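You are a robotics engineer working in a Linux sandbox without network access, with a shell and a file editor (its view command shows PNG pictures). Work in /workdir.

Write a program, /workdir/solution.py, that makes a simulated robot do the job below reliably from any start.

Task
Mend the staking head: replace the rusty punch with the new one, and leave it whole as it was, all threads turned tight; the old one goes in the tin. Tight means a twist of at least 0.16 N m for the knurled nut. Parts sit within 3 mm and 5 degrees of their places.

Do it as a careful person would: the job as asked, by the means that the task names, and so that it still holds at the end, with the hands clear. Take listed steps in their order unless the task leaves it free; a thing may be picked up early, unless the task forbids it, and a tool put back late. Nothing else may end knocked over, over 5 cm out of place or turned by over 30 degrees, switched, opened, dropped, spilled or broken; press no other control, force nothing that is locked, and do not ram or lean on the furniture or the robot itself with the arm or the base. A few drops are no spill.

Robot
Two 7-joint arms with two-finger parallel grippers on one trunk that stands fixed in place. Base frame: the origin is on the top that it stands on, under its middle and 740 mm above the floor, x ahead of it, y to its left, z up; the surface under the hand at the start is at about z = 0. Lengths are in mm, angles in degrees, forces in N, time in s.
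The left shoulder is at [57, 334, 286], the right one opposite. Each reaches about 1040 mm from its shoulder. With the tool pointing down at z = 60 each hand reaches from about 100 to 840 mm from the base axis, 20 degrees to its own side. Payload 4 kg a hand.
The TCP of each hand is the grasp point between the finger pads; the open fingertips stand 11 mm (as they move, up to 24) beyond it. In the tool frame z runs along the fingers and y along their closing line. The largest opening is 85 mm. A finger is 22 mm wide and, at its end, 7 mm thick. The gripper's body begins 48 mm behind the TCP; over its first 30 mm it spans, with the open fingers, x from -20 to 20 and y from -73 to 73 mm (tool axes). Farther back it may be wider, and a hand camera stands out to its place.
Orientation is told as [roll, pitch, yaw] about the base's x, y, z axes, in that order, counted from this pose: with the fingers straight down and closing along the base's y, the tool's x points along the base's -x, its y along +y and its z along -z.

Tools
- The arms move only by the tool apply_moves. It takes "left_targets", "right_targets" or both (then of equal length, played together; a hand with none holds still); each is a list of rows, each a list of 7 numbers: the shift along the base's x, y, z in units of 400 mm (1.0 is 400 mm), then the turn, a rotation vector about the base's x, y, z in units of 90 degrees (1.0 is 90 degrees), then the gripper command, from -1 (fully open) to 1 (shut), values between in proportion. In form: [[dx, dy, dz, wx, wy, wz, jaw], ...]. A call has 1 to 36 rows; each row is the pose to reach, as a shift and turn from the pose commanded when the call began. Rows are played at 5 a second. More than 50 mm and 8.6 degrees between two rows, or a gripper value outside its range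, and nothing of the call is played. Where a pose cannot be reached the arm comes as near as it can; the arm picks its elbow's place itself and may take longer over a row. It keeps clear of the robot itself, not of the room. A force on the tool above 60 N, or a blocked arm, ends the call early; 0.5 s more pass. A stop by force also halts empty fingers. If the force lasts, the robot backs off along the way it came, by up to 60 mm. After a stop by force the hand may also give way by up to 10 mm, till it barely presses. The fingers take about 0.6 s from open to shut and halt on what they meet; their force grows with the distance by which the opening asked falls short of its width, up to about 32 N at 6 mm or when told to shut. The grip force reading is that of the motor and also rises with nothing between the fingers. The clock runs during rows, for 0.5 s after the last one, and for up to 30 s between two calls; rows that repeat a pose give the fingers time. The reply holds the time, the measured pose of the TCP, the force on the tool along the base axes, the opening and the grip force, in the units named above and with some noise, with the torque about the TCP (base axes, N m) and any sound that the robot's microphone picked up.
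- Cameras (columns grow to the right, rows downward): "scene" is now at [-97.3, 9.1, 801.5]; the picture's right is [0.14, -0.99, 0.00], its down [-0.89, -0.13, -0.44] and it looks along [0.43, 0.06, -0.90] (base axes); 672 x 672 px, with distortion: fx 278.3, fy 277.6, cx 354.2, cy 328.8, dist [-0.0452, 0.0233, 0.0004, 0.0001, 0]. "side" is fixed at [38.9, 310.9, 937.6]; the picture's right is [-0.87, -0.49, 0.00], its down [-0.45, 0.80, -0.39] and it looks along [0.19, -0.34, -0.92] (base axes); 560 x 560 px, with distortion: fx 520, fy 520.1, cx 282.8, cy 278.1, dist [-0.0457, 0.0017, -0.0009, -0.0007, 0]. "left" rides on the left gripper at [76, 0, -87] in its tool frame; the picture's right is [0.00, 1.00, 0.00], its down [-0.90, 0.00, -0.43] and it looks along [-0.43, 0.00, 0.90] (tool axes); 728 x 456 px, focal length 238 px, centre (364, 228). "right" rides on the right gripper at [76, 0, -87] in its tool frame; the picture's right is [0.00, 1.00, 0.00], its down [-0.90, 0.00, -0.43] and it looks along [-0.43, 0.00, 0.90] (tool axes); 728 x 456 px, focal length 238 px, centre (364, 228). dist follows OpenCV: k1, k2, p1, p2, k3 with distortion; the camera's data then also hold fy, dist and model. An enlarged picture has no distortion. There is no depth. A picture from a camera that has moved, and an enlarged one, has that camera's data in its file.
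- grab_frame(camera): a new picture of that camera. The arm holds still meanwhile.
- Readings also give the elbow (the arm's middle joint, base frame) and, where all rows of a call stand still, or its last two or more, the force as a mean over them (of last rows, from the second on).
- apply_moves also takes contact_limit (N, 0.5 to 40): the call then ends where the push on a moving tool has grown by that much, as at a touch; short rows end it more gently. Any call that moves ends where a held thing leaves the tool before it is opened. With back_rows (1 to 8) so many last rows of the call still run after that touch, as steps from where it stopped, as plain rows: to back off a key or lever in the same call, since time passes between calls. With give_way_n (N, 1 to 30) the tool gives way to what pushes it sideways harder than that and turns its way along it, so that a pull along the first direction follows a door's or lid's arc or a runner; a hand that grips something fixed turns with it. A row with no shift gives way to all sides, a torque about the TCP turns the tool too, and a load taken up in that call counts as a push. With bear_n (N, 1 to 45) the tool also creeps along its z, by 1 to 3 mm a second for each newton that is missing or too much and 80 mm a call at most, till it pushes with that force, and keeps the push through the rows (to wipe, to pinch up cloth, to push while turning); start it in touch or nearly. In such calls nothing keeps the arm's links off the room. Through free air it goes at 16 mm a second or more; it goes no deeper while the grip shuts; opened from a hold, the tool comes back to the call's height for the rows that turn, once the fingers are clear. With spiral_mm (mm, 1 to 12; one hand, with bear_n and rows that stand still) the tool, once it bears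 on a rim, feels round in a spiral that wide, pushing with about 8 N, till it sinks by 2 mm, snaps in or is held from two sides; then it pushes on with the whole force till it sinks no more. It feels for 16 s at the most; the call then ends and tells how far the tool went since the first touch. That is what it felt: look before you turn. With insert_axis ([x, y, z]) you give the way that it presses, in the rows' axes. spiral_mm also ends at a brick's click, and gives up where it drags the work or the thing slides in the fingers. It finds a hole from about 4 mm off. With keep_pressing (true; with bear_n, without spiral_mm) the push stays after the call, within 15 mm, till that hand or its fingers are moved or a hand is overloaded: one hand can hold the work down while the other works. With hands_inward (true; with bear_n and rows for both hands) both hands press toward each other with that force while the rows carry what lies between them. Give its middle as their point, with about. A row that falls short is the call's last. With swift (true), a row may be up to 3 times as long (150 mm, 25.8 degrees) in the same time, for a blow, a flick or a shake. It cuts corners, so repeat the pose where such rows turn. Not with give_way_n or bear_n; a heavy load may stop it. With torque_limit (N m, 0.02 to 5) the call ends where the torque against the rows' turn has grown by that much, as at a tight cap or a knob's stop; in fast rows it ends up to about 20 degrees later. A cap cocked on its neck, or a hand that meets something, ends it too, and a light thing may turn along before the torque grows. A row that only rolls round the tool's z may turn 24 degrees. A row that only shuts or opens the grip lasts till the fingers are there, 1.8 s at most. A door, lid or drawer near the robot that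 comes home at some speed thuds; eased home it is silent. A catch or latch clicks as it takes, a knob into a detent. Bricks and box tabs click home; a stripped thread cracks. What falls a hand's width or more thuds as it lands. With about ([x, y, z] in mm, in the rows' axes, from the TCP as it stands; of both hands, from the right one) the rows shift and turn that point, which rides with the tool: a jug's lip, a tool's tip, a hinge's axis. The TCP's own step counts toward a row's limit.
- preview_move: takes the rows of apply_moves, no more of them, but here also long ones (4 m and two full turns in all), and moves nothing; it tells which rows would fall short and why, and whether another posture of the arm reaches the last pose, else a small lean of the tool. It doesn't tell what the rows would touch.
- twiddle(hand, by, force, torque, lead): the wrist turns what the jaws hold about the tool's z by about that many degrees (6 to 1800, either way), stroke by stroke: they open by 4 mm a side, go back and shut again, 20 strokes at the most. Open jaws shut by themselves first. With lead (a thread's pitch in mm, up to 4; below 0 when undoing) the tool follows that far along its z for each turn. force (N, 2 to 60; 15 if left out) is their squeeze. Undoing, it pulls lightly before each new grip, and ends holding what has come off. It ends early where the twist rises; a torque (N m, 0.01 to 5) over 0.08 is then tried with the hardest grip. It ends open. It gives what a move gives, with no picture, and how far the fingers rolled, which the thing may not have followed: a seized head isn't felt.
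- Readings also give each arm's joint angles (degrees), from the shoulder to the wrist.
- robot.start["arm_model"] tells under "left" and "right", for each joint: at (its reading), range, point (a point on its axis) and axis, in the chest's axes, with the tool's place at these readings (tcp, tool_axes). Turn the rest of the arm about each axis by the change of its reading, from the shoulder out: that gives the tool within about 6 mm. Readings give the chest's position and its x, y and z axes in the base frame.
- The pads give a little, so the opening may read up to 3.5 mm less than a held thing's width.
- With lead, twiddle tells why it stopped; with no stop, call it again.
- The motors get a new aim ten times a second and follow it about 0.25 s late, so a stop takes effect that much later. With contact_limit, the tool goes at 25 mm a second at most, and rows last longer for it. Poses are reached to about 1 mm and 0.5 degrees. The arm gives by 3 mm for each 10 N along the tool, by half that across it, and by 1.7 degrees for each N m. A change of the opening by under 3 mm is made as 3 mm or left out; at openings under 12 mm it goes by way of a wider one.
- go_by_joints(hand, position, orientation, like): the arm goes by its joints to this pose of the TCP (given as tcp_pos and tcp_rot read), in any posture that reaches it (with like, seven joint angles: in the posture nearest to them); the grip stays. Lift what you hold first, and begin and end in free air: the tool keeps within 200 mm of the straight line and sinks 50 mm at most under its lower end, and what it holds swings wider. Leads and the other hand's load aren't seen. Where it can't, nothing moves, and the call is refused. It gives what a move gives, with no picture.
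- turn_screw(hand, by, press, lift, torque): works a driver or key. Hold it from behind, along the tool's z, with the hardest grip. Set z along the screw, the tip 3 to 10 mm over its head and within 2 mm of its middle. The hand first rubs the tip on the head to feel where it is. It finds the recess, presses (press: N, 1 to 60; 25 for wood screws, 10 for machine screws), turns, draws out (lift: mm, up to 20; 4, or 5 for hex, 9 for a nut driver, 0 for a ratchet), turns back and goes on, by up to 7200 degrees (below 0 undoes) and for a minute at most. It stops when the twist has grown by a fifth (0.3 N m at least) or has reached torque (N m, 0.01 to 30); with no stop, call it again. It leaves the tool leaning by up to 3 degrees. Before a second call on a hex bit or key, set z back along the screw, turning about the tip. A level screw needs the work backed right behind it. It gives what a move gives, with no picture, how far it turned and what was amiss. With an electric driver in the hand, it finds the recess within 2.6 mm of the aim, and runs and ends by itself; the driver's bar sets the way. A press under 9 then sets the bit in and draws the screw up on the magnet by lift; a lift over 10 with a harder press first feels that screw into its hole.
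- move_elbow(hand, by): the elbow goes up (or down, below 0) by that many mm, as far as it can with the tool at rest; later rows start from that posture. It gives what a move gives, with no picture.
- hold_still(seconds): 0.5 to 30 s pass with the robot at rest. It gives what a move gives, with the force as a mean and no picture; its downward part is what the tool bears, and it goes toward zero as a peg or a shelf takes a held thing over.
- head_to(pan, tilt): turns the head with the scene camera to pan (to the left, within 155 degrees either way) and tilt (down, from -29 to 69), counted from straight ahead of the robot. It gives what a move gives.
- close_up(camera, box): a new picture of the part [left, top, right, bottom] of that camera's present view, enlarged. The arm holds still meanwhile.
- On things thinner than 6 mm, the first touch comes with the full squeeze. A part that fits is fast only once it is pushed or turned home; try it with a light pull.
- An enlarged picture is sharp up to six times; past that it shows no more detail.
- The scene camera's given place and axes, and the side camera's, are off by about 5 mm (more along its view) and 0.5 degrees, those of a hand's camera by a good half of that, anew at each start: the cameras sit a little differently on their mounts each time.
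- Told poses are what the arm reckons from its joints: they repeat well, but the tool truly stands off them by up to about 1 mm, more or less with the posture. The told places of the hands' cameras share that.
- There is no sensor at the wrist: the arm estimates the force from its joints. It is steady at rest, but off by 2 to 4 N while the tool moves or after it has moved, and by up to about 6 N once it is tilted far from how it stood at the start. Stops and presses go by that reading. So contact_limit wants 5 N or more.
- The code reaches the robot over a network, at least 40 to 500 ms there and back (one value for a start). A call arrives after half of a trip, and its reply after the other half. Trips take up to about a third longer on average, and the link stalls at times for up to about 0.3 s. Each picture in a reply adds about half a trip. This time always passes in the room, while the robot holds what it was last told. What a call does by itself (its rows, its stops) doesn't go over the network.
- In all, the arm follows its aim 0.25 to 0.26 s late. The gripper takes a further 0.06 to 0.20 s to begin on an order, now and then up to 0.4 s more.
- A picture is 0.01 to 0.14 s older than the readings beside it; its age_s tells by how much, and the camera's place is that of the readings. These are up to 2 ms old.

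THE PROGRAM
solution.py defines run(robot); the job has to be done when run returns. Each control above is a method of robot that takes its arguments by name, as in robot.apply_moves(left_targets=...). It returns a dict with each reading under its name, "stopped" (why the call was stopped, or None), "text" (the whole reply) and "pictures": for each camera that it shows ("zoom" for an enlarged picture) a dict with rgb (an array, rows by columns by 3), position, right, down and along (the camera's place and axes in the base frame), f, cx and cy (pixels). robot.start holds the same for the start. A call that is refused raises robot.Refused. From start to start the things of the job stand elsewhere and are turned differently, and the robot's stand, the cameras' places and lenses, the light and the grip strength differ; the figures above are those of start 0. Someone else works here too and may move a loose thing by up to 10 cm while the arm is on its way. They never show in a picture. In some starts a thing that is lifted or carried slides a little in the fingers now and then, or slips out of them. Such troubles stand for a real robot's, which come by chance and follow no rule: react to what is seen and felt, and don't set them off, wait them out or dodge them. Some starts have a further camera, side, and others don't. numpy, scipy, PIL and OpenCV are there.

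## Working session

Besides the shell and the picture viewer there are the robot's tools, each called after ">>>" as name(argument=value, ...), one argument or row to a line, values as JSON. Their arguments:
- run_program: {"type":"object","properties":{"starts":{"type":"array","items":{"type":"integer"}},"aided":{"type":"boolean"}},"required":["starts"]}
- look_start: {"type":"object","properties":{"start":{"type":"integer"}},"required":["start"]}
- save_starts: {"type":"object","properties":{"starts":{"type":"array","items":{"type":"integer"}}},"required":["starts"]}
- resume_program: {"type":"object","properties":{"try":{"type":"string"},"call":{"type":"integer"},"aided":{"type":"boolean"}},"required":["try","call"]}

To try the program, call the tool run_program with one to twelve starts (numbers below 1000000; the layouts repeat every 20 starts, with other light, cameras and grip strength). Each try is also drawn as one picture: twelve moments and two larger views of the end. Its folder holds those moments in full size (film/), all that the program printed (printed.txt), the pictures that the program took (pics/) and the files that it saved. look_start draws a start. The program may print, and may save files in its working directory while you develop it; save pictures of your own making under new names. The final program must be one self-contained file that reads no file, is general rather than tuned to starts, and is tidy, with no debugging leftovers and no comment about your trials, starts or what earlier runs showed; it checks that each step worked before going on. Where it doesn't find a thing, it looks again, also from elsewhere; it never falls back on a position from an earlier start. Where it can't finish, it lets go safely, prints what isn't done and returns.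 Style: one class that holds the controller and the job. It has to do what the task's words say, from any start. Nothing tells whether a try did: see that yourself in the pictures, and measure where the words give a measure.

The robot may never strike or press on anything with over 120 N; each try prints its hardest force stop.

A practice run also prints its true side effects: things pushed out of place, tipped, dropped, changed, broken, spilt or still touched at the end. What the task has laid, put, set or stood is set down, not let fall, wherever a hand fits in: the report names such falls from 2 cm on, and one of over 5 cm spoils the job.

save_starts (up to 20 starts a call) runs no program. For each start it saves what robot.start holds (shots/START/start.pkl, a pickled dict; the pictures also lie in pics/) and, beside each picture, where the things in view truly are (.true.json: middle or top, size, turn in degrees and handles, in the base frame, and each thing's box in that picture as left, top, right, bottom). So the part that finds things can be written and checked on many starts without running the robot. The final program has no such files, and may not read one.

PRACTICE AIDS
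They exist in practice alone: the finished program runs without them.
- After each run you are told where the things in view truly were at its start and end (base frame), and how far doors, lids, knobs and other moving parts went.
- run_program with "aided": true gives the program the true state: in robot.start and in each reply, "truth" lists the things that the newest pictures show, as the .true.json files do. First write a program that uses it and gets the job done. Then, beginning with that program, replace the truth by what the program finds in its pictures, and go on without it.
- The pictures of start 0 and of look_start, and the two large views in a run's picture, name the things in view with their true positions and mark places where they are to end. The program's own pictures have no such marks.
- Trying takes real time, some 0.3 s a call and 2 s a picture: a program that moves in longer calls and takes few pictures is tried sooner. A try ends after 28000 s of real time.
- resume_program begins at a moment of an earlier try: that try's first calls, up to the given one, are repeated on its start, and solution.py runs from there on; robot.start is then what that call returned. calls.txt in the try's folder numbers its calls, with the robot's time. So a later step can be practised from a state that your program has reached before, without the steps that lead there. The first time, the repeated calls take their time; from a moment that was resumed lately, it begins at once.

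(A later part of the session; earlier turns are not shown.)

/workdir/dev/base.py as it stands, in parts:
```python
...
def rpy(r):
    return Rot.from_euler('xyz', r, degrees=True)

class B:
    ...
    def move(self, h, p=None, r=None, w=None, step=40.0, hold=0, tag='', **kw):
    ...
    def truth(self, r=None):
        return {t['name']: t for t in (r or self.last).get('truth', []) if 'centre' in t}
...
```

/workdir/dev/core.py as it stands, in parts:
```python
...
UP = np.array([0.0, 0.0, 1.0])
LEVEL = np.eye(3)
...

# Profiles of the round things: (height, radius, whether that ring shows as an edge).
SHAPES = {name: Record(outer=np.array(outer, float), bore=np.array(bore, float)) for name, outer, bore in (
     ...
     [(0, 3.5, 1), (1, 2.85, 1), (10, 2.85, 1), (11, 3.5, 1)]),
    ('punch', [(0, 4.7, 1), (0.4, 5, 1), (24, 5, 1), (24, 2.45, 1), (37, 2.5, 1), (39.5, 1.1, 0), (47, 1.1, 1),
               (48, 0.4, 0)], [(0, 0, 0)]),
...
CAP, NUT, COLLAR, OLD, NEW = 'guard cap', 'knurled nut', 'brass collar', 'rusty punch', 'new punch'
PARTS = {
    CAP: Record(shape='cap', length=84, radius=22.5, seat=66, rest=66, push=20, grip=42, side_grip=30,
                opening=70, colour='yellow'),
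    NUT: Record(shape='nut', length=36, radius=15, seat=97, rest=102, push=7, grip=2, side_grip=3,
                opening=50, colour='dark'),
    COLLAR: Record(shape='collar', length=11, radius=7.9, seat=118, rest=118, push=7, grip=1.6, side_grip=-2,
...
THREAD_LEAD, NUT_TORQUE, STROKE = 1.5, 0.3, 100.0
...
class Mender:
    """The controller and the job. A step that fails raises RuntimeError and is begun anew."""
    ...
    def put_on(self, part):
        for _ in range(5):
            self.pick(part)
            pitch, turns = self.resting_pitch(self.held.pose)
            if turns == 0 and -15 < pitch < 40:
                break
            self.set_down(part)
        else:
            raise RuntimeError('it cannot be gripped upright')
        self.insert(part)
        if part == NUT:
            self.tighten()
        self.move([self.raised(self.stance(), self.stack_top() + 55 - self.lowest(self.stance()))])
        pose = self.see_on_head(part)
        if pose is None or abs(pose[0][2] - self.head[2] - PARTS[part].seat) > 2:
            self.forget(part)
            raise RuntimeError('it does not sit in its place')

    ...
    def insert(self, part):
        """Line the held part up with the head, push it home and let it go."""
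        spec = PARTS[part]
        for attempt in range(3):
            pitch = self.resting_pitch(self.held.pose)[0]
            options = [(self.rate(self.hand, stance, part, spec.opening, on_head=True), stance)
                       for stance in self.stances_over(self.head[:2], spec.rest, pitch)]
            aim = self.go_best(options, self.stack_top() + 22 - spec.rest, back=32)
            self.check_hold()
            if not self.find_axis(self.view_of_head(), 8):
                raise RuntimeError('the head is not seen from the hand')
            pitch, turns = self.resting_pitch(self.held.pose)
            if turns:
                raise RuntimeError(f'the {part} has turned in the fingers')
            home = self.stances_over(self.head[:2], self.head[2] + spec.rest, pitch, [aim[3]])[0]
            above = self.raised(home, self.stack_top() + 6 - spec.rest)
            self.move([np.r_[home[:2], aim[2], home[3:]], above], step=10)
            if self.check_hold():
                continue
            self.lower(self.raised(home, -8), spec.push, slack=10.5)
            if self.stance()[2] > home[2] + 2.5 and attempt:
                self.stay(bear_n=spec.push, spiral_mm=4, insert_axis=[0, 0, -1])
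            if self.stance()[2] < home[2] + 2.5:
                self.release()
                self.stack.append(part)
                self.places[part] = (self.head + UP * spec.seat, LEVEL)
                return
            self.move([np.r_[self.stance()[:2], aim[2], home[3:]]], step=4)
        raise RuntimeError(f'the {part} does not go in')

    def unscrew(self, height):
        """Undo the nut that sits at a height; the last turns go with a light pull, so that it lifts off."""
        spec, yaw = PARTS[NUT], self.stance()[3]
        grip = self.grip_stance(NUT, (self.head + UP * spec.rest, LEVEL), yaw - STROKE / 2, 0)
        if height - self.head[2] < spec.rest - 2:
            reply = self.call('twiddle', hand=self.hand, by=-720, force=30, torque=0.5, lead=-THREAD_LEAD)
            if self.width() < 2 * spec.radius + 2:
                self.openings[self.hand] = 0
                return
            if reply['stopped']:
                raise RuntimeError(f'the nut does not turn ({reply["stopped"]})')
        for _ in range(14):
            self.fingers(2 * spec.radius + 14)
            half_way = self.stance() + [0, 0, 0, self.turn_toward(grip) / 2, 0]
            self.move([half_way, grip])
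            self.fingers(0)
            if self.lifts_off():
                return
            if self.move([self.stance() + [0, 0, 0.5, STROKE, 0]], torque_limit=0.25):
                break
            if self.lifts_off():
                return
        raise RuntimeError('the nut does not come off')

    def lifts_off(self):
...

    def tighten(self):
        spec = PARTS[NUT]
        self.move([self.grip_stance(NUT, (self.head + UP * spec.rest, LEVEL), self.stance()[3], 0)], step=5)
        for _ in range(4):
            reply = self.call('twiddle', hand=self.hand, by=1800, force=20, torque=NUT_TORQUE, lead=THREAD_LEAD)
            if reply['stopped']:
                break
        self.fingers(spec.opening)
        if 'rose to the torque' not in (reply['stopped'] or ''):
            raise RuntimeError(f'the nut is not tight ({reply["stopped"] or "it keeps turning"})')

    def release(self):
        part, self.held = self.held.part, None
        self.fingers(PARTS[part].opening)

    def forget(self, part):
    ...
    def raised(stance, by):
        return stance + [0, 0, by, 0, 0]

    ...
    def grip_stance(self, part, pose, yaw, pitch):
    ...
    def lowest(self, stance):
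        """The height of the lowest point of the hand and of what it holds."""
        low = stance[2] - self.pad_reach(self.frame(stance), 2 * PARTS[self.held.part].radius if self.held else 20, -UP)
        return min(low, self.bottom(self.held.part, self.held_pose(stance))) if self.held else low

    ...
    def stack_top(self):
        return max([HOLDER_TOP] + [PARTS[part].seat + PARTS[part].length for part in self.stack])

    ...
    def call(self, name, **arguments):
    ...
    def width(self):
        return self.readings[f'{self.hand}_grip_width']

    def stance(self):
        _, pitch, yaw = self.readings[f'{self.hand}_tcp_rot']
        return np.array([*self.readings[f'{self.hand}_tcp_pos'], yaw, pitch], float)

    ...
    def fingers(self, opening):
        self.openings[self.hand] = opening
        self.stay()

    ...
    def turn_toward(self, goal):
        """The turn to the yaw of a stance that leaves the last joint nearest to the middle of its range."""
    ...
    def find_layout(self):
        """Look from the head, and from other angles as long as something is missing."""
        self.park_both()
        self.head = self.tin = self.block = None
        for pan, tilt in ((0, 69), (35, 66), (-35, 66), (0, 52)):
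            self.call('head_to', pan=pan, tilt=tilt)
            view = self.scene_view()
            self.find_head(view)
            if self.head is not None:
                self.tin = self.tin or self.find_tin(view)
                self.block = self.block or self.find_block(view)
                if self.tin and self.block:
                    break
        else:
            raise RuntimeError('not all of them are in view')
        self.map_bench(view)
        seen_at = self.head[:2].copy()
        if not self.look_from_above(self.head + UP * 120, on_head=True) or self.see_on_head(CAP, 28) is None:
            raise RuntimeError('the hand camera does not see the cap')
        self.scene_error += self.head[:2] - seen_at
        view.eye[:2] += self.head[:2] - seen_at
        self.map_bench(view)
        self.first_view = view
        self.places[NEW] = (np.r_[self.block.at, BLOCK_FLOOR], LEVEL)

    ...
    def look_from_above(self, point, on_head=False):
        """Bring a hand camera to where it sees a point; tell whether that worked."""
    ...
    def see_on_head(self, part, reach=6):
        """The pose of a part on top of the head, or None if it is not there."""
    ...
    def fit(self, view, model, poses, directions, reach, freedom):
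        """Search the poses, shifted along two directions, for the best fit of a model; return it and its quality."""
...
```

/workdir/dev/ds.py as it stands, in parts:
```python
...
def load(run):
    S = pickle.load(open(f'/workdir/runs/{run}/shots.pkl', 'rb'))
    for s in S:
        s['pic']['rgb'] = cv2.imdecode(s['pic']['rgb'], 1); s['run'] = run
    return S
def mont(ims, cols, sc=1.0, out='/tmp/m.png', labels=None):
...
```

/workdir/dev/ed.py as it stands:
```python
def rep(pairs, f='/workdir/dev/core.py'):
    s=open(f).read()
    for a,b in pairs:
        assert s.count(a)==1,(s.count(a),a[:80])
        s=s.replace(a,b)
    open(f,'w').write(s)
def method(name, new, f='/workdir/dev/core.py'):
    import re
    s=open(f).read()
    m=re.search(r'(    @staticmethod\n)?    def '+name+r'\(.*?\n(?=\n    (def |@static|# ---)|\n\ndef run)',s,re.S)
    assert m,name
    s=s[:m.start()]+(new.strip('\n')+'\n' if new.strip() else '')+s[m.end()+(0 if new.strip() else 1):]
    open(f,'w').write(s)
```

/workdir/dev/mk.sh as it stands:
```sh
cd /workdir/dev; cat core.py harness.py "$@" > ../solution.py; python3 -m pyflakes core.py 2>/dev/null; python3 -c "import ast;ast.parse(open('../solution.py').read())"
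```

View /workdir/runs/015_start4/film.png

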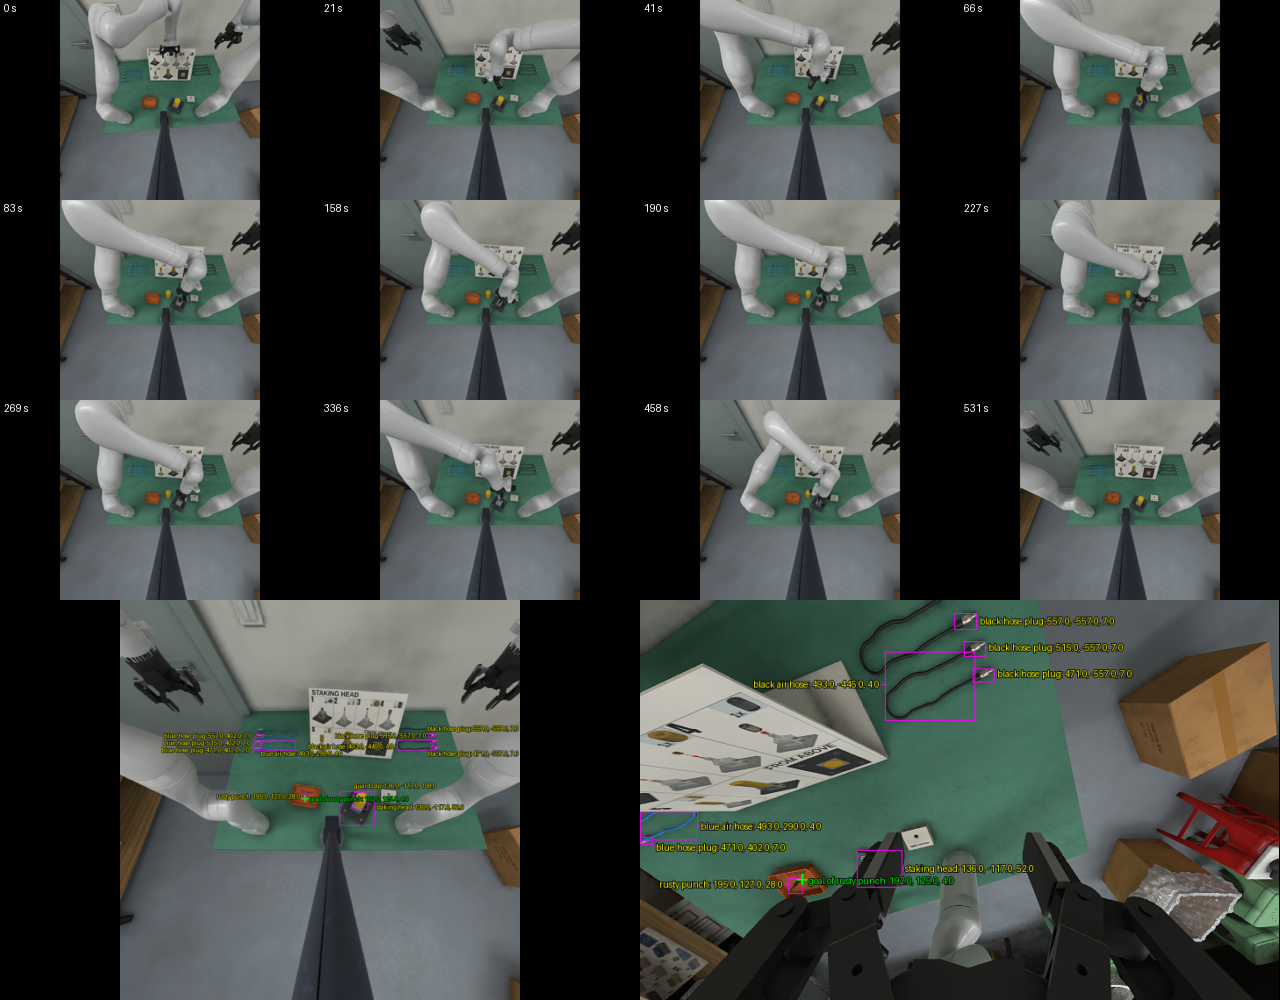

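```bash
cd /workdir/dev; cat > ov.py <<'EOF'
# overlay: python3 ov.py run k1 k2 ... (fit index after colon)
import sys; from ds import *
V=pickle.load(open(f'/workdir/runs/{sys.argv[1]}/views.pkl','rb')); ims=[]; lab=[]
for a in sys.argv[2:]:
    k,_,i=a.partition(':'); v=V[int(k)-1]; im=cv2.imdecode(v['rgb'],1); raw=im.copy(); t='v'+k
    F=v.get('fits',[])
    if F and i!='n':
        f=F[int(i) if i else -1]; t+=' q%.2f'%f['q']
        uv=f['uv']
        for u in uv: cv2.circle(im,(int(round(u[0]*4)),int(round(u[1]*4))),3,(255,0,255),-1,cv2.LINE_AA,2)
        if len(uv):
            c=(uv.min(0)+uv.max(0))/2; h=int(max(np.ptp(uv,axis=0).max()/2+25,70))
            cut=lambda x: cv2.resize(cv2.getRectSubPix(x,(2*h,2*h),tuple(map(float,c))),(380,380),interpolation=cv2.INTER_CUBIC)
            ims+=[cut(raw),cut(im)]; lab+=[t,'']; continue
    s=380/raw.shape[0]; w=cv2.resize(raw,None,fx=s,fy=s); w=np.pad(w,((0,0),(0,max(760-w.shape[1],0)),(0,0)))
    ims+=[np.ascontiguousarray(w[:,:380]),np.ascontiguousarray(w[:,380:760])]; lab+=[t,'']
mont(ims,4,labels=lab)
EOF
python3 ov.py 015_start4 20 30 27:0 29:0 22:0 25; grep -h "" ../runs/015_start4/calls.txt | sed -n 66,69p
```

```text
66 172.5 s apply_moves
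67 174.5 s apply_moves
68 176.5 s apply_moves
69 177.8 s apply_moves
```

View /tmp/m.png

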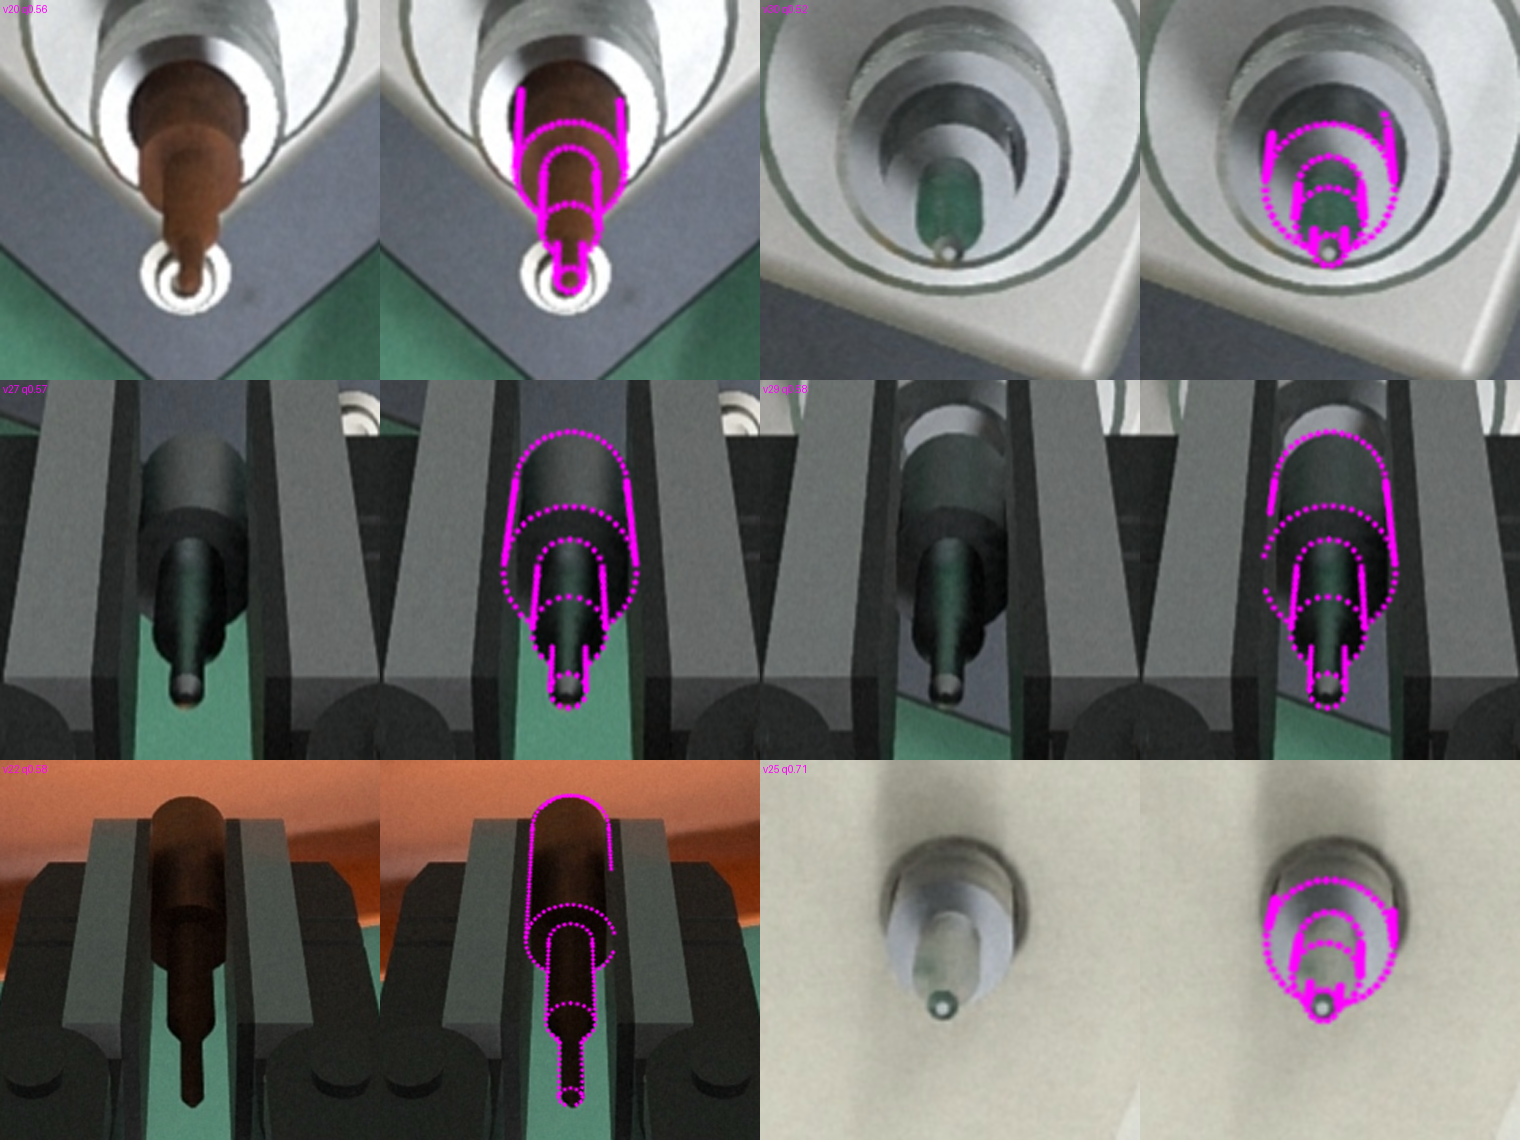

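```bash
cd /workdir/dev; cat > e9.py <<'EOF'
def run(robot):
    b=B(robot); h='left'; b.show=lambda *a:None
    def st(tag):
        r=b.last
        t=b.truth(robot.grab_frame(camera='left'))
        print(tag,r[h+'_tcp_pos'],r[h+'_tcp_rot'][2],'F',r[h+'_contact_force'],'T',r[h+'_ft_torque'],r[h+'_grip_width'],(r['stopped'] or '')[-25:],r.get('heard',''),[(v['centre'][2],v['yaw']) for k,v in t.items() if k in('knurled nut','staking head')])
    def turn(d,**k):
        b.move(h,r=rpy([0,0,d])*b.cmd[h][1],hold=2,**k)
    st('start')
    for k in range(14):
        turn(7.5); st('undo')
EOF
cat base.py e9.py > ../solution.py
```

```text
(no output)
```

>>> resume_program(
  try="runs/015_start4",
  call=67,
  aided=true,
)

```text
start 4: the program ran to its end; ended at 195 s after 29 calls; force stops 0; side effects: punch nut is still touched; picture: runs/016_start4/film.png
truly, at the start (base frame, mm): staking head middle [136.0, -117.0, 52.0], turned -121.0 degrees; new punch middle [200.0, -270.0, 30.0], turned -97.0 degrees; guard cap middle [136.0, -117.0, 108.0], turned -121.0 degrees; tin top [192.0, 125.0, 4.0], turned -99.0 degrees; staking head leaflet middle [518.0, -107.0, 133.0], turned -95.0 degrees; black air hose middle [493.0, -445.0, 4.0]; black hose plug middle [471.0, -557.0, 7.0], turned 0.0 degrees; black hose plug middle [515.0, -557.0, 7.0], turned 0.0 degrees; black hose plug middle [557.0, -557.0, 7.0], turned 0.0 degrees; punch block middle [192.0, -269.0, 8.0], turned -97.0 degrees; tin middle [192.0, 125.0, 13.0], turned -99.0 degrees
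truly, at the end (base frame, mm): staking head middle [136.0, -117.0, 52.0], turned -121.0 degrees; new punch middle [200.0, -270.0, 30.0], turned -97.0 degrees; brass collar middle [136.0, -117.0, 124.0], turned -121.0 degrees; knurled nut middle [136.0, -117.0, 119.0], turned 83.0 degrees; guard cap middle [220.0, -20.0, 42.0], turned -106.0 degrees; rusty punch middle [136.0, -117.0, 118.0], turned -121.0 degrees; tin top [192.0, 125.0, 4.0], turned -99.0 degrees; punch block middle [192.0, -269.0, 8.0], turned -97.0 degrees; tin middle [192.0, 125.0, 13.0], turned -99.0 degrees; staking head leaflet middle [518.0, -107.0, 133.0], turned -95.0 degrees; black hose plug middle [471.0, -557.0, 7.0], turned 0.0 degrees; black air hose middle [493.0, -445.0, 4.0]; black hose plug middle [515.0, -557.0, 7.0], turned 0.0 degrees; black hose plug middle [557.0, -557.0, 7.0], turned 0.0 degrees
start [136.0, -117.7, 128.1] 55.1 F [-0.7, 0.4, 0.8] T [-0.01, 0.05, 0.22] 29.9 far along as the tool got  [(52.0, -121.0), (119.0, -21.0)]
undo [136.0, -117.7, 128.1] 62.5 F [-1.7, 3.7, 1.5] T [-0.39, -0.08, 0.17] 29.9   [(52.0, -121.0), (119.0, -14.0)]
undo [136.1, -117.7, 128.2] 69.9 F [-1.9, -1.2, 0.7] T [0.07, -0.01, 0.16] 29.9   [(52.0, -121.0), (119.0, -6.0)]
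undo [136.2, -117.7, 128.2] 77.3 F [-1.3, 0.7, -0.4] T [-0.05, 0.09, -0.11] 29.9   [(52.0, -121.0), (119.0, 1.0)]
undo [136.2, -117.7, 128.2] 84.9 F [-1.8, 1.2, 1.4] T [-0.07, 0.05, -0.07] 29.9   [(52.0, -121.0), (119.0, 9.0)]
undo [136.3, -117.7, 128.3] 92.5 F [-1.6, 1.3, 0.8] T [-0.24, 0.0, 0.13] 29.9   [(52.0, -121.0), (119.0, 16.0)]
undo [136.4, -117.7, 128.3] 100.0 F [0.0, -0.8, 0.4] T [0.04, 0.18, -0.03] 29.9   [(52.0, -121.0), (119.0, 24.0)]
undo [136.4, -117.7, 128.3] 107.4 F [-2.2, 0.3, 1.0] T [-0.04, -0.15, -0.03] 29.9   [(52.0, -121.0), (119.0, 31.0)]
undo [136.5, -117.7, 128.4] 115.1 F [-2.1, -0.7, 1.7] T [0.08, 0.0, 0.02] 29.9   [(52.0, -121.0), (119.0, 39.0)]
undo [136.5, -117.7, 128.4] 122.3 F [1.2, -1.8, 1.2] T [0.39, 0.2, 0.01] 29.9   [(52.0, -121.0), (119.0, 46.0)]
undo [136.6, -117.7, 128.4] 130.0 F [2.2, -0.1, 1.7] T [0.01, 0.28, 0.2] 29.9   [(52.0, -121.0), (119.0, 54.0)]
undo [136.7, -117.7, 128.5] 137.5 F [1.3, 2.5, 0.4] T [0.09, -0.04, 0.22] 29.9   [(52.0, -121.0), (119.0, 61.0)]
undo [136.7, -117.7, 128.5] 144.8 F [0.6, 3.8, 0.4] T [-0.21, -0.12, 0.08] 29.9   [(52.0, -121.0), (119.0, 69.0)]
undo [136.8, -117.6, 128.5] 152.5 F [1.0, 3.2, 0.5] T [-0.26, -0.15, 0.06] 29.9   [(52.0, -121.0), (119.0, 76.0)]
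undo [136.8, -117.5, 128.6] 159.8 F [0.8, 4.1, 2.4] T [-0.31, -0.1, -0.1] 29.9   [(52.0, -121.0), (119.0, 83.0)]
```

```bash
cd /workdir/dev; python3 -c "
import pickle
V=pickle.load(open('../runs/015_start4/views.pkl','rb'))
for k in (12,14,41,42): print(k,V[k-1]['truth']['knurled nut'],V[k-1]['truth']['staking head']['yaw'])
"; grep -n "^205" ../runs/015_start4/dev.log; cat > e9.py <<'EOF'
def run(robot):
    b=B(robot); h='left'; b.show=lambda *a:None
    def st(tag):
        r=b.last
        t=b.truth(robot.grab_frame(camera='left'))
        print(tag,r[h+'_tcp_rot'][2],'Tz',r[h+'_ft_torque'][2],r.get('heard',''),[v['yaw'] for k,v in t.items() if k in('knurled nut','staking head')])
    def turn(d,**k):
        b.move(h,r=rpy([0,0,d])*b.cmd[h][1],hold=3,**k)
    st('start')
    turn(-80); turn(-80); turn(-80)
    st('wound')
    turn(80); turn(80); turn(80)
EOF
cat > e9.py <<'EOF'
def run(robot):
    b=B(robot); h='left'; b.show=lambda *a:None
    def st(tag):
        r=b.last
        t=b.truth(robot.grab_frame(camera='left'))
        print(tag,r[h+'_tcp_rot'][2],'Tz',r[h+'_ft_torque'][2],r.get('heard',''),[v['yaw'] for k,v in t.items() if k in('knurled nut','staking head')])
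    def turn(d,**k):
        b.move(h,r=rpy([0,0,d])*b.cmd[h][1],hold=3,**k)
    st('start')
    turn(80); turn(80); turn(80)
    b.move(h,w=0,hold=3); st('grip')
    turn(-60); st('t')
    for k in range(30):
        turn(-4); st('t')
EOF
cat base.py e9.py > ../solution.py
```

```text
12 {'name': 'knurled nut', 'centre': [136.0, -117.0, 115.0], 'size': [30.0, 30.0, 36.0], 'yaw': -121.0, 'tilt': 0, 'foot_top_z': [97.0, 133.0]} -121.0
14 {'name': 'knurled nut', 'centre': [136.0, -117.0, 119.0], 'size': [30.0, 30.0, 36.0], 'yaw': 7.0, 'tilt': 0, 'foot_top_z': [101.0, 137.0]} -121.0
41 {'name': 'knurled nut', 'centre': [137.0, -117.0, 166.0], 'size': [30.0, 30.0, 36.0], 'yaw': -94.0, 'tilt': 1, 'foot_top_z': [147.0, 184.0]} -121.0
42 {'name': 'knurled nut', 'centre': [136.0, -117.0, 115.0], 'size': [30.0, 30.0, 36.0], 'yaw': -94.0, 'tilt': 0, 'foot_top_z': [97.0, 133.0]} -121.0
211:205 t484 l twiddle [136.3, -117.3, 124.3, -36.3, 0.0] w 45.5 F [1.9, 1.3, 1.6] J7 100.9 {'by': 1800, 'force': 20, 'torque': 0.3, 'lead': 1.5} the twist at the wrist rose to the torque asked for ['fingers rolled: 143.0']
```

>>> resume_program(
  try="runs/015_start4",
  call=204,
  aided=true,
)

```text
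start 4: the program ran to its end; ended at 522 s after 68 calls; force stops 0; side effects: punch nut is still touched; picture: runs/017_start4/film.png
truly, at the start (base frame, mm): staking head middle [136.0, -117.0, 52.0], turned -121.0 degrees; new punch middle [200.0, -270.0, 30.0], turned -97.0 degrees; guard cap middle [136.0, -117.0, 108.0], turned -121.0 degrees; tin top [192.0, 125.0, 4.0], turned -99.0 degrees; staking head leaflet middle [518.0, -107.0, 133.0], turned -95.0 degrees; black air hose middle [493.0, -445.0, 4.0]; black hose plug middle [471.0, -557.0, 7.0], turned 0.0 degrees; black hose plug middle [515.0, -557.0, 7.0], turned 0.0 degrees; black hose plug middle [557.0, -557.0, 7.0], turned 0.0 degrees; punch block middle [192.0, -269.0, 8.0], turned -97.0 degrees; tin middle [192.0, 125.0, 13.0], turned -99.0 degrees
truly, at the end (base frame, mm): staking head middle [137.0, -117.0, 52.0], turned -121.0 degrees; new punch middle [137.0, -117.0, 118.0], turned -120.0 degrees; knurled nut middle [137.0, -117.0, 115.0], turned -95.0 degrees; guard cap middle [220.0, -20.0, 42.0], turned -106.0 degrees; rusty punch middle [195.0, 127.0, 28.0], turned -66.0 degrees; tin top [192.0, 125.0, 4.0], turned -99.0 degrees; punch block middle [193.0, -268.0, 8.0], turned -97.0 degrees; tin middle [192.0, 125.0, 13.0], turned -99.0 degrees; staking head leaflet middle [518.0, -107.0, 133.0], turned -95.0 degrees; black hose plug middle [471.0, -557.0, 7.0], turned 0.0 degrees; black air hose middle [493.0, -445.0, 4.0]; black hose plug middle [515.0, -557.0, 7.0], turned 0.0 degrees; black hose plug middle [557.0, -557.0, 7.0], turned 0.0 degrees
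start -110.4 Tz -0.06  [-121.0, 56.0]
grip 129.6 Tz 0.09  [-121.0, 56.0]
t 69.7 Tz 0.25  [-121.0, -4.0]
t 65.8 Tz 0.13  [-121.0, -8.0]
t 61.8 Tz 0.03  [-121.0, -12.0]
t 57.7 Tz -0.03  [-121.0, -16.0]
t 53.7 Tz 0.05  [-121.0, -20.0]
t 49.8 Tz 0.12  [-121.0, -24.0]
t 45.8 Tz 0.19  [-121.0, -28.0]
t 41.7 Tz 0.06  [-121.0, -32.0]
t 37.6 Tz -0.01  [-121.0, -36.0]
t 33.7 Tz 0.2  [-121.0, -40.0]
t 29.7 Tz 0.21  [-121.0, -44.0]
t 25.6 Tz 0.19  [-121.0, -48.0]
t 21.6 Tz 0.16  [-121.0, -52.0]
t 17.8 Tz 0.19  [-121.0, -56.0]
t 13.8 Tz 0.15  [-121.0, -60.0]
t 9.7 Tz 0.17  [-121.0, -64.0]
t 5.7 Tz -0.05  [-121.0, -68.0]
t 1.7 Tz 0.29  [-121.0, -72.0]
t -2.1 Tz 0.09  [-121.0, -76.0]
t -6.1 Tz 0.17  [-121.0, -80.0]
t -9.9 Tz 0.22  [-121.0, -83.0]
t -13.8 Tz 0.34  [-121.0, -83.0]
t -18.0 Tz 0.13  [-121.0, -83.0]
t -22.1 Tz 0.23  [-121.0, -83.0]
t -25.7 Tz 0.45  [-121.0, -86.0]
t -29.6 Tz 0.52  [-121.0, -90.0]
t -33.6 Tz 0.41  [-121.0, -94.0]
t -37.4 Tz 0.58  [-121.0, -95.0]
t -41.6 Tz 0.51  [-121.0, -95.0]
t -45.5 Tz 0.44  [-121.0, -95.0]
t -49.8 Tz 0.43  [-121.0, -95.0]
```

```bash
cd /workdir/dev; cat > /tmp/p1.py <<'EOF'
import sys; sys.path.insert(0,'/workdir/dev')
from ed import *
method('unscrew', '''
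    def unscrew(self, height):
        """Undo the nut that sits at a height and end holding it; the last turns go with a light pull."""
        spec, yaw = PARTS[NUT], self.stance()[3]
        if height - self.head[2] < spec.rest - 2:
            reply = self.call('twiddle', hand=self.hand, by=-720, force=30, torque=0.5, lead=-THREAD_LEAD)
            if self.width() < 2 * spec.radius + 2:
                self.openings[self.hand] = 0
                return
            if reply['stopped']:
                raise RuntimeError(f'the nut does not turn ({reply["stopped"]})')
        grip = self.grip_stance(NUT, (self.head + UP * spec.rest, LEVEL), yaw - STROKE / 2, 0)
        stalls = 0
        for _ in range(14):
            self.fingers(2 * spec.radius + 14)
            self.move([self.stance() + [0, 0, 0, self.turn_toward(grip) / 2, 0], grip])
            self.fingers(0)
            stalls += self.move([self.stance() + [0, 0, 1.5, STROKE, 0]], torque_limit=0.42)
            if not self.move([self.raised(self.stance(), 8)], step=0.6, contact_limit=6):
                return
            if stalls == 3:
                break
        raise RuntimeError('the nut does not come off')
''')
method('lifts_off','')
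method('tighten', '''
    def tighten(self):
        """Screw the nut down till the twist rises, and rises again at once in a new grip."""
        spec = PARTS[NUT]
        self.move([self.grip_stance(NUT, (self.head + UP * spec.rest, LEVEL), self.stance()[3], 0)], step=5)
        for _ in range(6):
            reply = self.call('twiddle', hand=self.hand, by=1800, force=20, torque=NUT_TORQUE, lead=THREAD_LEAD)
            if reply['stopped'] and 'rose to the torque' not in reply['stopped']:
                break
            if reply['stopped'] and float(reply['fingers rolled']) < 45:
                self.fingers(spec.opening)
                return
        self.fingers(spec.opening)
        raise RuntimeError(f'the nut is not tight ({reply["stopped"] or "it keeps turning"})')
''')
method('outline', '''
    @staticmethod
    def outline(shape, eye):
        """Points and tangents of a shape's sharp rings and of its silhouette from an eye."""
        def ring(height, radius):
            angles = np.linspace(0, 2 * np.pi, int(np.clip(9 * radius, 12, 72)), endpoint=False)
            c, s, zero = np.cos(angles), np.sin(angles), np.zeros(len(angles))
            return np.c_[radius * c, radius * s, zero + height], np.c_[-s, c, zero]

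        pieces = [ring(height, radius) for height, radius, sharp in np.vstack([shape.outer, shape.bore]) if sharp]
        for below, (height, radius, sharp), above in zip(shape.outer, shape.outer[1:], shape.outer[2:]):
            if not sharp:
                points, tangents = ring(height, radius)
                outward = (points * (eye - points))[:, :2].sum(1) / radius
                facing = [(z - height) * outward - (r - radius) * (eye[2] - height) for z, r, _ in (below, above)]
                pieces.append((points[facing[0] * facing[1] > 0], tangents[facing[0] * facing[1] > 0]))
        for (z0, r0, _), (z1, r1, _) in zip(shape.outer, shape.outer[1:]):
            cosine = (r0 + (r1 - r0) * (eye[2] - z0) / (z1 - z0)) / np.hypot(*eye[:2]) if z1 - z0 >= 2 else 1
            if abs(cosine) < 1:
                count = int(np.clip((z1 - z0) / 0.7, 2, 30))
                for angle in np.arctan2(eye[1], eye[0]) + np.array([-1, 1]) * np.arccos(cosine):
                    low, high = (np.array([r * np.cos(angle), r * np.sin(angle), z]) for z, r in ((z0, r0), (z1, r1)))
                    line = low + np.outer((np.arange(count) + 0.5) / count, high - low)
                    pieces.append((line, np.tile(high - low, (count, 1))))
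        return np.vstack([piece[0] for piece in pieces]), np.vstack([piece[1] for piece in pieces])
''')
rep([("(37, 2.5, 1), (39.5, 1.1, 0), (47, 1.1, 1),", "(37, 2.5, 0), (39.5, 1.1, 0), (47, 1.1, 1),"),
("whether that ring shows as an edge", "whether that ring is a sharp edge"),
('''        self.move([self.raised(self.stance(), self.stack_top() + 55 - self.lowest(self.stance()))])
        pose = self.see_on_head(part)
        if pose is None or abs(pose[0][2] - self.head[2] - PARTS[part].seat) > 2:''','''        self.look_from_above(self.head + UP * 120, on_head=True)
        pose = self.see_on_head(part)
        if pose is None or abs(pose[0][2] - self.head[2] - PARTS[part].seat) > 2.6:'''),
])
EOF
python3 /tmp/p1.py
cat > refit.py <<'EOF'
# re-run logged fits with the present models: python3 refit.py shape run...
import sys; from core import *; from ds import *
class R: pass
r=R(); r.start=pickle.load(open('../shots/1/start.pkl','rb')); m=Mender(r)
def view(d):
    v=Record(**{k:x for k,x in d.items() if k not in('fits','truth')}); v.rgb=cv2.imdecode(d['rgb'],1); v.near=None; return v
if __name__=='__main__':
  for run in sys.argv[2:]:
    for d in pickle.load(open(f'../runs/{run}/views.pkl','rb')):
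        v=None
        for f in d.get('fits',[]):
            if sys.argv[1] not in ('all',f['model']['solids'][0][0]): continue
            v=v or view(d)
            p,q=m.fit(v,Record(**f['model']),f['poses'],f['directions'],f['reach'],f['freedom'])
            print(run,'v%d'%d['k'],[s for s,_ in f['model']['solids']],len(f['poses']),'q %.2f -> %.2f'%(f['q'],q),np.round(p[0],1),np.round(p[0]-f['pose'][0],1))
EOF
python3 refit.py all 015_start4
```

```text
015_start4 v5 ['cap'] 4 q 0.86 -> 0.88 [ 136.3 -116.7   66.7] [-0.  0.  0.]
015_start4 v9 ['cap'] 4 q 0.93 -> 0.91 [ 136.9 -116.9   65.9] [-0.  0. -0.]
015_start4 v10 ['cap'] 1 q 0.82 -> 0.82 [220.6 -19.9  25. ] [-0.  0. -0.]
015_start4 v10 ['cap'] 13 q 0.85 -> 0.85 [220.8 -20.4  25.2] [0. 0. 0.]
015_start4 v11 ['cap'] 1 q 0.87 -> 0.85 [220.5 -20.6  -0.4] [-0. -0.  0.]
015_start4 v12 ['holder', 'punch', 'collar'] 1 q 0.62 -> 0.60 [ 136.9 -117.7    0.7] [-0.  -0.   0.1]
015_start4 v12 ['nut'] 9 q 0.93 -> 0.87 [ 136.8 -117.7   98.5] [ 0.  0. -0.]
015_start4 v14 ['holder', 'punch', 'collar'] 1 q 0.54 -> 0.57 [ 137.3 -117.7    1.1] [-0. -0.  0.]
015_start4 v14 ['nut'] 9 q 0.94 -> 0.89 [ 137.2 -117.7  102.1] [-0.   0.2 -0.4]
015_start4 v15 ['nut'] 1 q 0.82 -> 0.79 [ 260.2 -169.8   24.9] [-0.  0. -0.]
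015_start4 v15 ['nut'] 13 q 0.86 -> 0.83 [ 260.  -169.3   24.3] [ 0. -0.  0.]
015_start4 v16 ['nut'] 1 q 0.88 -> 0.82 [ 260.4 -169.4    1.5] [-0.  0. -0.]
015_start4 v17 ['holder', 'punch'] 1 q 0.68 -> 0.68 [ 137.  -117.6    1. ] [ 0. -0.  0.]
015_start4 v17 ['collar'] 9 q 0.87 -> 0.86 [ 137.1 -118.1  119.8] [ 0.  -0.   0.1]
015_start4 v18 ['collar'] 1 q 0.65 -> 0.64 [299.6 -99.7  24.8] [-0.  -0.1  0.1]
015_start4 v18 ['collar'] 13 q 0.69 -> 0.69 [299.8 -98.7  23.6] [-0. -0.  0.]
015_start4 v19 ['collar'] 1 q 0.85 -> 0.84 [300.2 -99.8   0.8] [-0.  0.  0.]
015_start4 v20 ['holder'] 1 q 0.76 -> 0.76 [ 136.9 -117.7    1. ] [-0.  0. -0.]
015_start4 v20 ['punch'] 9 q 0.56 -> 0.58 [ 136.6 -117.6   94.4] [ 0.  0. -0.]
015_start4 v22 ['punch'] 1 q 0.58 -> 0.61 [195.  129.6  63.4] [0. 0. 0.]
015_start4 v22 ['punch'] 13 q 0.60 -> 0.63 [193.5 130.1  60.9] [-0.3  0.1 -0.6]
015_start4 v23 ['punch'] 1 q 0.86 -> 0.88 [195.7 126.1   3.8] [ 0. -0.  0.]
015_start4 v25 ['punch'] 1 q 0.71 -> 0.71 [ 200.6 -270.2    6. ] [-0. -0. -0.]
015_start4 v26 ['punch'] 1 q 0.79 -> 0.82 [ 200.4 -270.2    5.8] [ 0.  0. -0.]
015_start4 v27 ['punch'] 1 q 0.57 -> 0.58 [143.  -85.6 126.3] [ 0.  0. -0.]
015_start4 v27 ['punch'] 13 q 0.55 -> 0.60 [143.3 -82.3 112. ] [ 0.1  0.4 -2.1]
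015_start4 v28 ['holder'] 1 q 0.85 -> 0.84 [ 136.7 -117.1    1.2] [-0.  0. -0.]
015_start4 v29 ['punch'] 1 q 0.58 -> 0.60 [ 137.1 -116.9  111.1] [-0.  0. -0.]
015_start4 v29 ['punch'] 13 q 0.59 -> 0.62 [ 136.4 -120.3  115.2] [-0.1 -0.3  1.1]
015_start4 v30 ['holder'] 1 q 0.82 -> 0.80 [ 136.7 -117.3    1. ] [-0.  0. -0.]
015_start4 v30 ['punch'] 9 q 0.52 -> 0.53 [ 136.9 -117.8   96.8] [-0.  -0.4  2.4]
015_start4 v31 ['collar'] 1 q 0.86 -> 0.86 [300.7 -99.7   1.3] [-0. -0.  0.]
015_start4 v32 ['collar'] 1 q 0.85 -> 0.85 [300.2 -99.8   1. ] [-0. -0.  0.]
015_start4 v33 ['collar'] 1 q 0.71 -> 0.71 [132.2 -86.4 163.1] [-0.  0. -0.]
015_start4 v33 ['collar'] 13 q 0.72 -> 0.72 [132.2 -86.3 162.9] [ 0. -0.  0.]
015_start4 v34 ['holder', 'punch'] 1 q 0.73 -> 0.74 [ 136.9 -117.6    1. ] [-0.  0. -0.]
015_start4 v35 ['collar'] 1 q 0.71 -> 0.71 [ 137.  -116.9  148.2] [ 0.  0. -0.]
015_start4 v35 ['collar'] 13 q 0.72 -> 0.72 [ 137.  -116.9  148.2] [ 0.  0. -0.]
015_start4 v36 ['holder', 'punch'] 1 q 0.68 -> 0.68 [ 136.6 -117.6    0.9] [ 0. -0.  0.]
015_start4 v36 ['collar'] 9 q 0.86 -> 0.86 [ 136.9 -118.1  119. ] [-0.   0.2 -0.5]
015_start4 v37 ['nut'] 1 q 0.86 -> 0.82 [ 260.3 -169.5    1.8] [-0.  0. -0.]
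015_start4 v38 ['nut'] 1 q 0.87 -> 0.84 [ 260.2 -169.3    1. ] [-0.  0. -0.]
015_start4 v39 ['nut'] 1 q 0.85 -> 0.80 [131.1 -86.5 163.2] [ 0. -0.  0.]
015_start4 v39 ['nut'] 13 q 0.85 -> 0.80 [131.1 -86.5 163.2] [ 0. -0.  0.]
015_start4 v40 ['holder', 'punch', 'collar'] 1 q 0.71 -> 0.71 [ 136.9 -117.5    0.3] [-0.  0. -0.]
015_start4 v41 ['nut'] 1 q 0.83 -> 0.78 [ 137.4 -117.5  148.1] [-0.  0. -0.]
015_start4 v41 ['nut'] 13 q 0.84 -> 0.78 [ 137.4 -117.5  148.1] [ 0. -0. -0.]
015_start4 v42 ['holder', 'punch', 'collar'] 1 q 0.64 -> 0.65 [ 136.5 -116.6    0.9] [-0.   0.   0.1]
015_start4 v42 ['nut'] 9 q 0.83 -> 0.80 [ 136.3 -116.4   99.2] [-0.1  0.1  0.3]
015_start4 v43 ['cap'] 1 q 0.85 -> 0.83 [ 2.207e+02 -2.050e+01 -1.000e-01] [-0. -0.  0.]
015_start4 v44 ['cap'] 1 q 0.85 -> 0.84 [220.2 -20.2   0. ] [-0.  0. -0.]
015_start4 v45 ['cap'] 1 q 0.83 -> 0.82 [131.7 -85.9 163.6] [-0.  0. -0.]
015_start4 v45 ['cap'] 13 q 0.83 -> 0.83 [131.7 -85.8 163.6] [-0.  0. -0.]
015_start4 v46 ['holder', 'punch', 'collar', 'nut'] 1 q 0.70 -> 0.70 [ 137.  -117.5    1.1] [ 0.3 -0.7  0. ]
015_start4 v47 ['cap'] 1 q 0.81 -> 0.81 [ 136.8 -117.7  148.8] [-0.  0. -0.]
015_start4 v47 ['cap'] 13 q 0.81 -> 0.81 [ 136.8 -117.8  148.8] [0. 0. 0.]
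015_start4 v48 ['cap'] 4 q 0.95 -> 0.94 [ 136.7 -116.9   65.6] [-0. -0.  0.]
```

```bash
cd /workdir/dev; cat > /tmp/p1.py <<'EOF'
import sys; sys.path.insert(0,'/workdir/dev')
from ed import *
method('outline', '''
    @staticmethod
    def outline(shape, eye):
        """Points and tangents of a shape's sharp rings and of its silhouette from an eye."""
        points, tangents = [], []
        for height, radius, sharp in np.vstack([shape.outer, shape.bore]):
            if sharp:
                angles = np.linspace(0, 2 * np.pi, int(np.clip(9 * radius, 12, 72)), endpoint=False)
                points.append(np.c_[radius * np.cos(angles), radius * np.sin(angles), np.full(len(angles), height)])
                tangents.append(np.c_[-np.sin(angles), np.cos(angles), np.zeros(len(angles))])
        for (z0, r0, _), (z1, r1, _) in zip(shape.outer, shape.outer[1:]):
            cosine = (r0 + (r1 - r0) * (eye[2] - z0) / (z1 - z0)) / np.hypot(*eye[:2]) if z1 - z0 >= 2 else 1
            if abs(cosine) < 1:
                count = int(np.clip((z1 - z0) / 0.7, 2, 30))
                for angle in np.arctan2(eye[1], eye[0]) + np.array([-1, 1]) * np.arccos(cosine):
                    low, high = (np.array([r * np.cos(angle), r * np.sin(angle), z]) for z, r in ((z0, r0), (z1, r1)))
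                    points.append(low + np.outer((np.arange(count) + 0.5) / count, high - low))
                    tangents.append(np.tile(high - low, (count, 1)))
        return np.vstack(points), np.vstack(tangents)
''')
rep([("home[2] + 2.5 and attempt", "home[2] + 4.5 and attempt"), ("if self.stance()[2] < home[2] + 2.5:", "if self.stance()[2] < home[2] + 4.5:")])
EOF
python3 /tmp/p1.py; python3 refit.py punch 015_start4; sh mk.sh
```

```text
015_start4 v20 ['punch'] 9 q 0.56 -> 0.58 [ 136.8 -118.2   95.9] [ 0.2 -0.6  1.5]
015_start4 v22 ['punch'] 1 q 0.58 -> 0.60 [195.  129.6  63.4] [0.  0.  0.1]
015_start4 v22 ['punch'] 13 q 0.60 -> 0.62 [193.4 130.1  60.8] [-0.4  0.1 -0.7]
015_start4 v23 ['punch'] 1 q 0.86 -> 0.88 [195.7 126.1   3.8] [-0.  0. -0.]
015_start4 v25 ['punch'] 1 q 0.71 -> 0.72 [ 200.6 -270.2    6. ] [-0.  0.  0.]
015_start4 v26 ['punch'] 1 q 0.79 -> 0.84 [ 200.4 -270.2    5.8] [ 0.  0. -0.]
015_start4 v27 ['punch'] 1 q 0.57 -> 0.57 [143.  -85.6 126.4] [-0.  0. -0.]
015_start4 v27 ['punch'] 13 q 0.55 -> 0.60 [143.3 -82.2 111.9] [ 0.1  0.4 -2.2]
015_start4 v29 ['punch'] 1 q 0.58 -> 0.58 [ 137.1 -116.9  111.1] [0. 0. 0.]
015_start4 v29 ['punch'] 13 q 0.59 -> 0.65 [ 136.4 -120.3  115.4] [-0.1 -0.3  1.3]
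015_start4 v30 ['punch'] 9 q 0.52 -> 0.52 [ 136.9 -117.8   97.6] [-0.1 -0.5  3.2]
```

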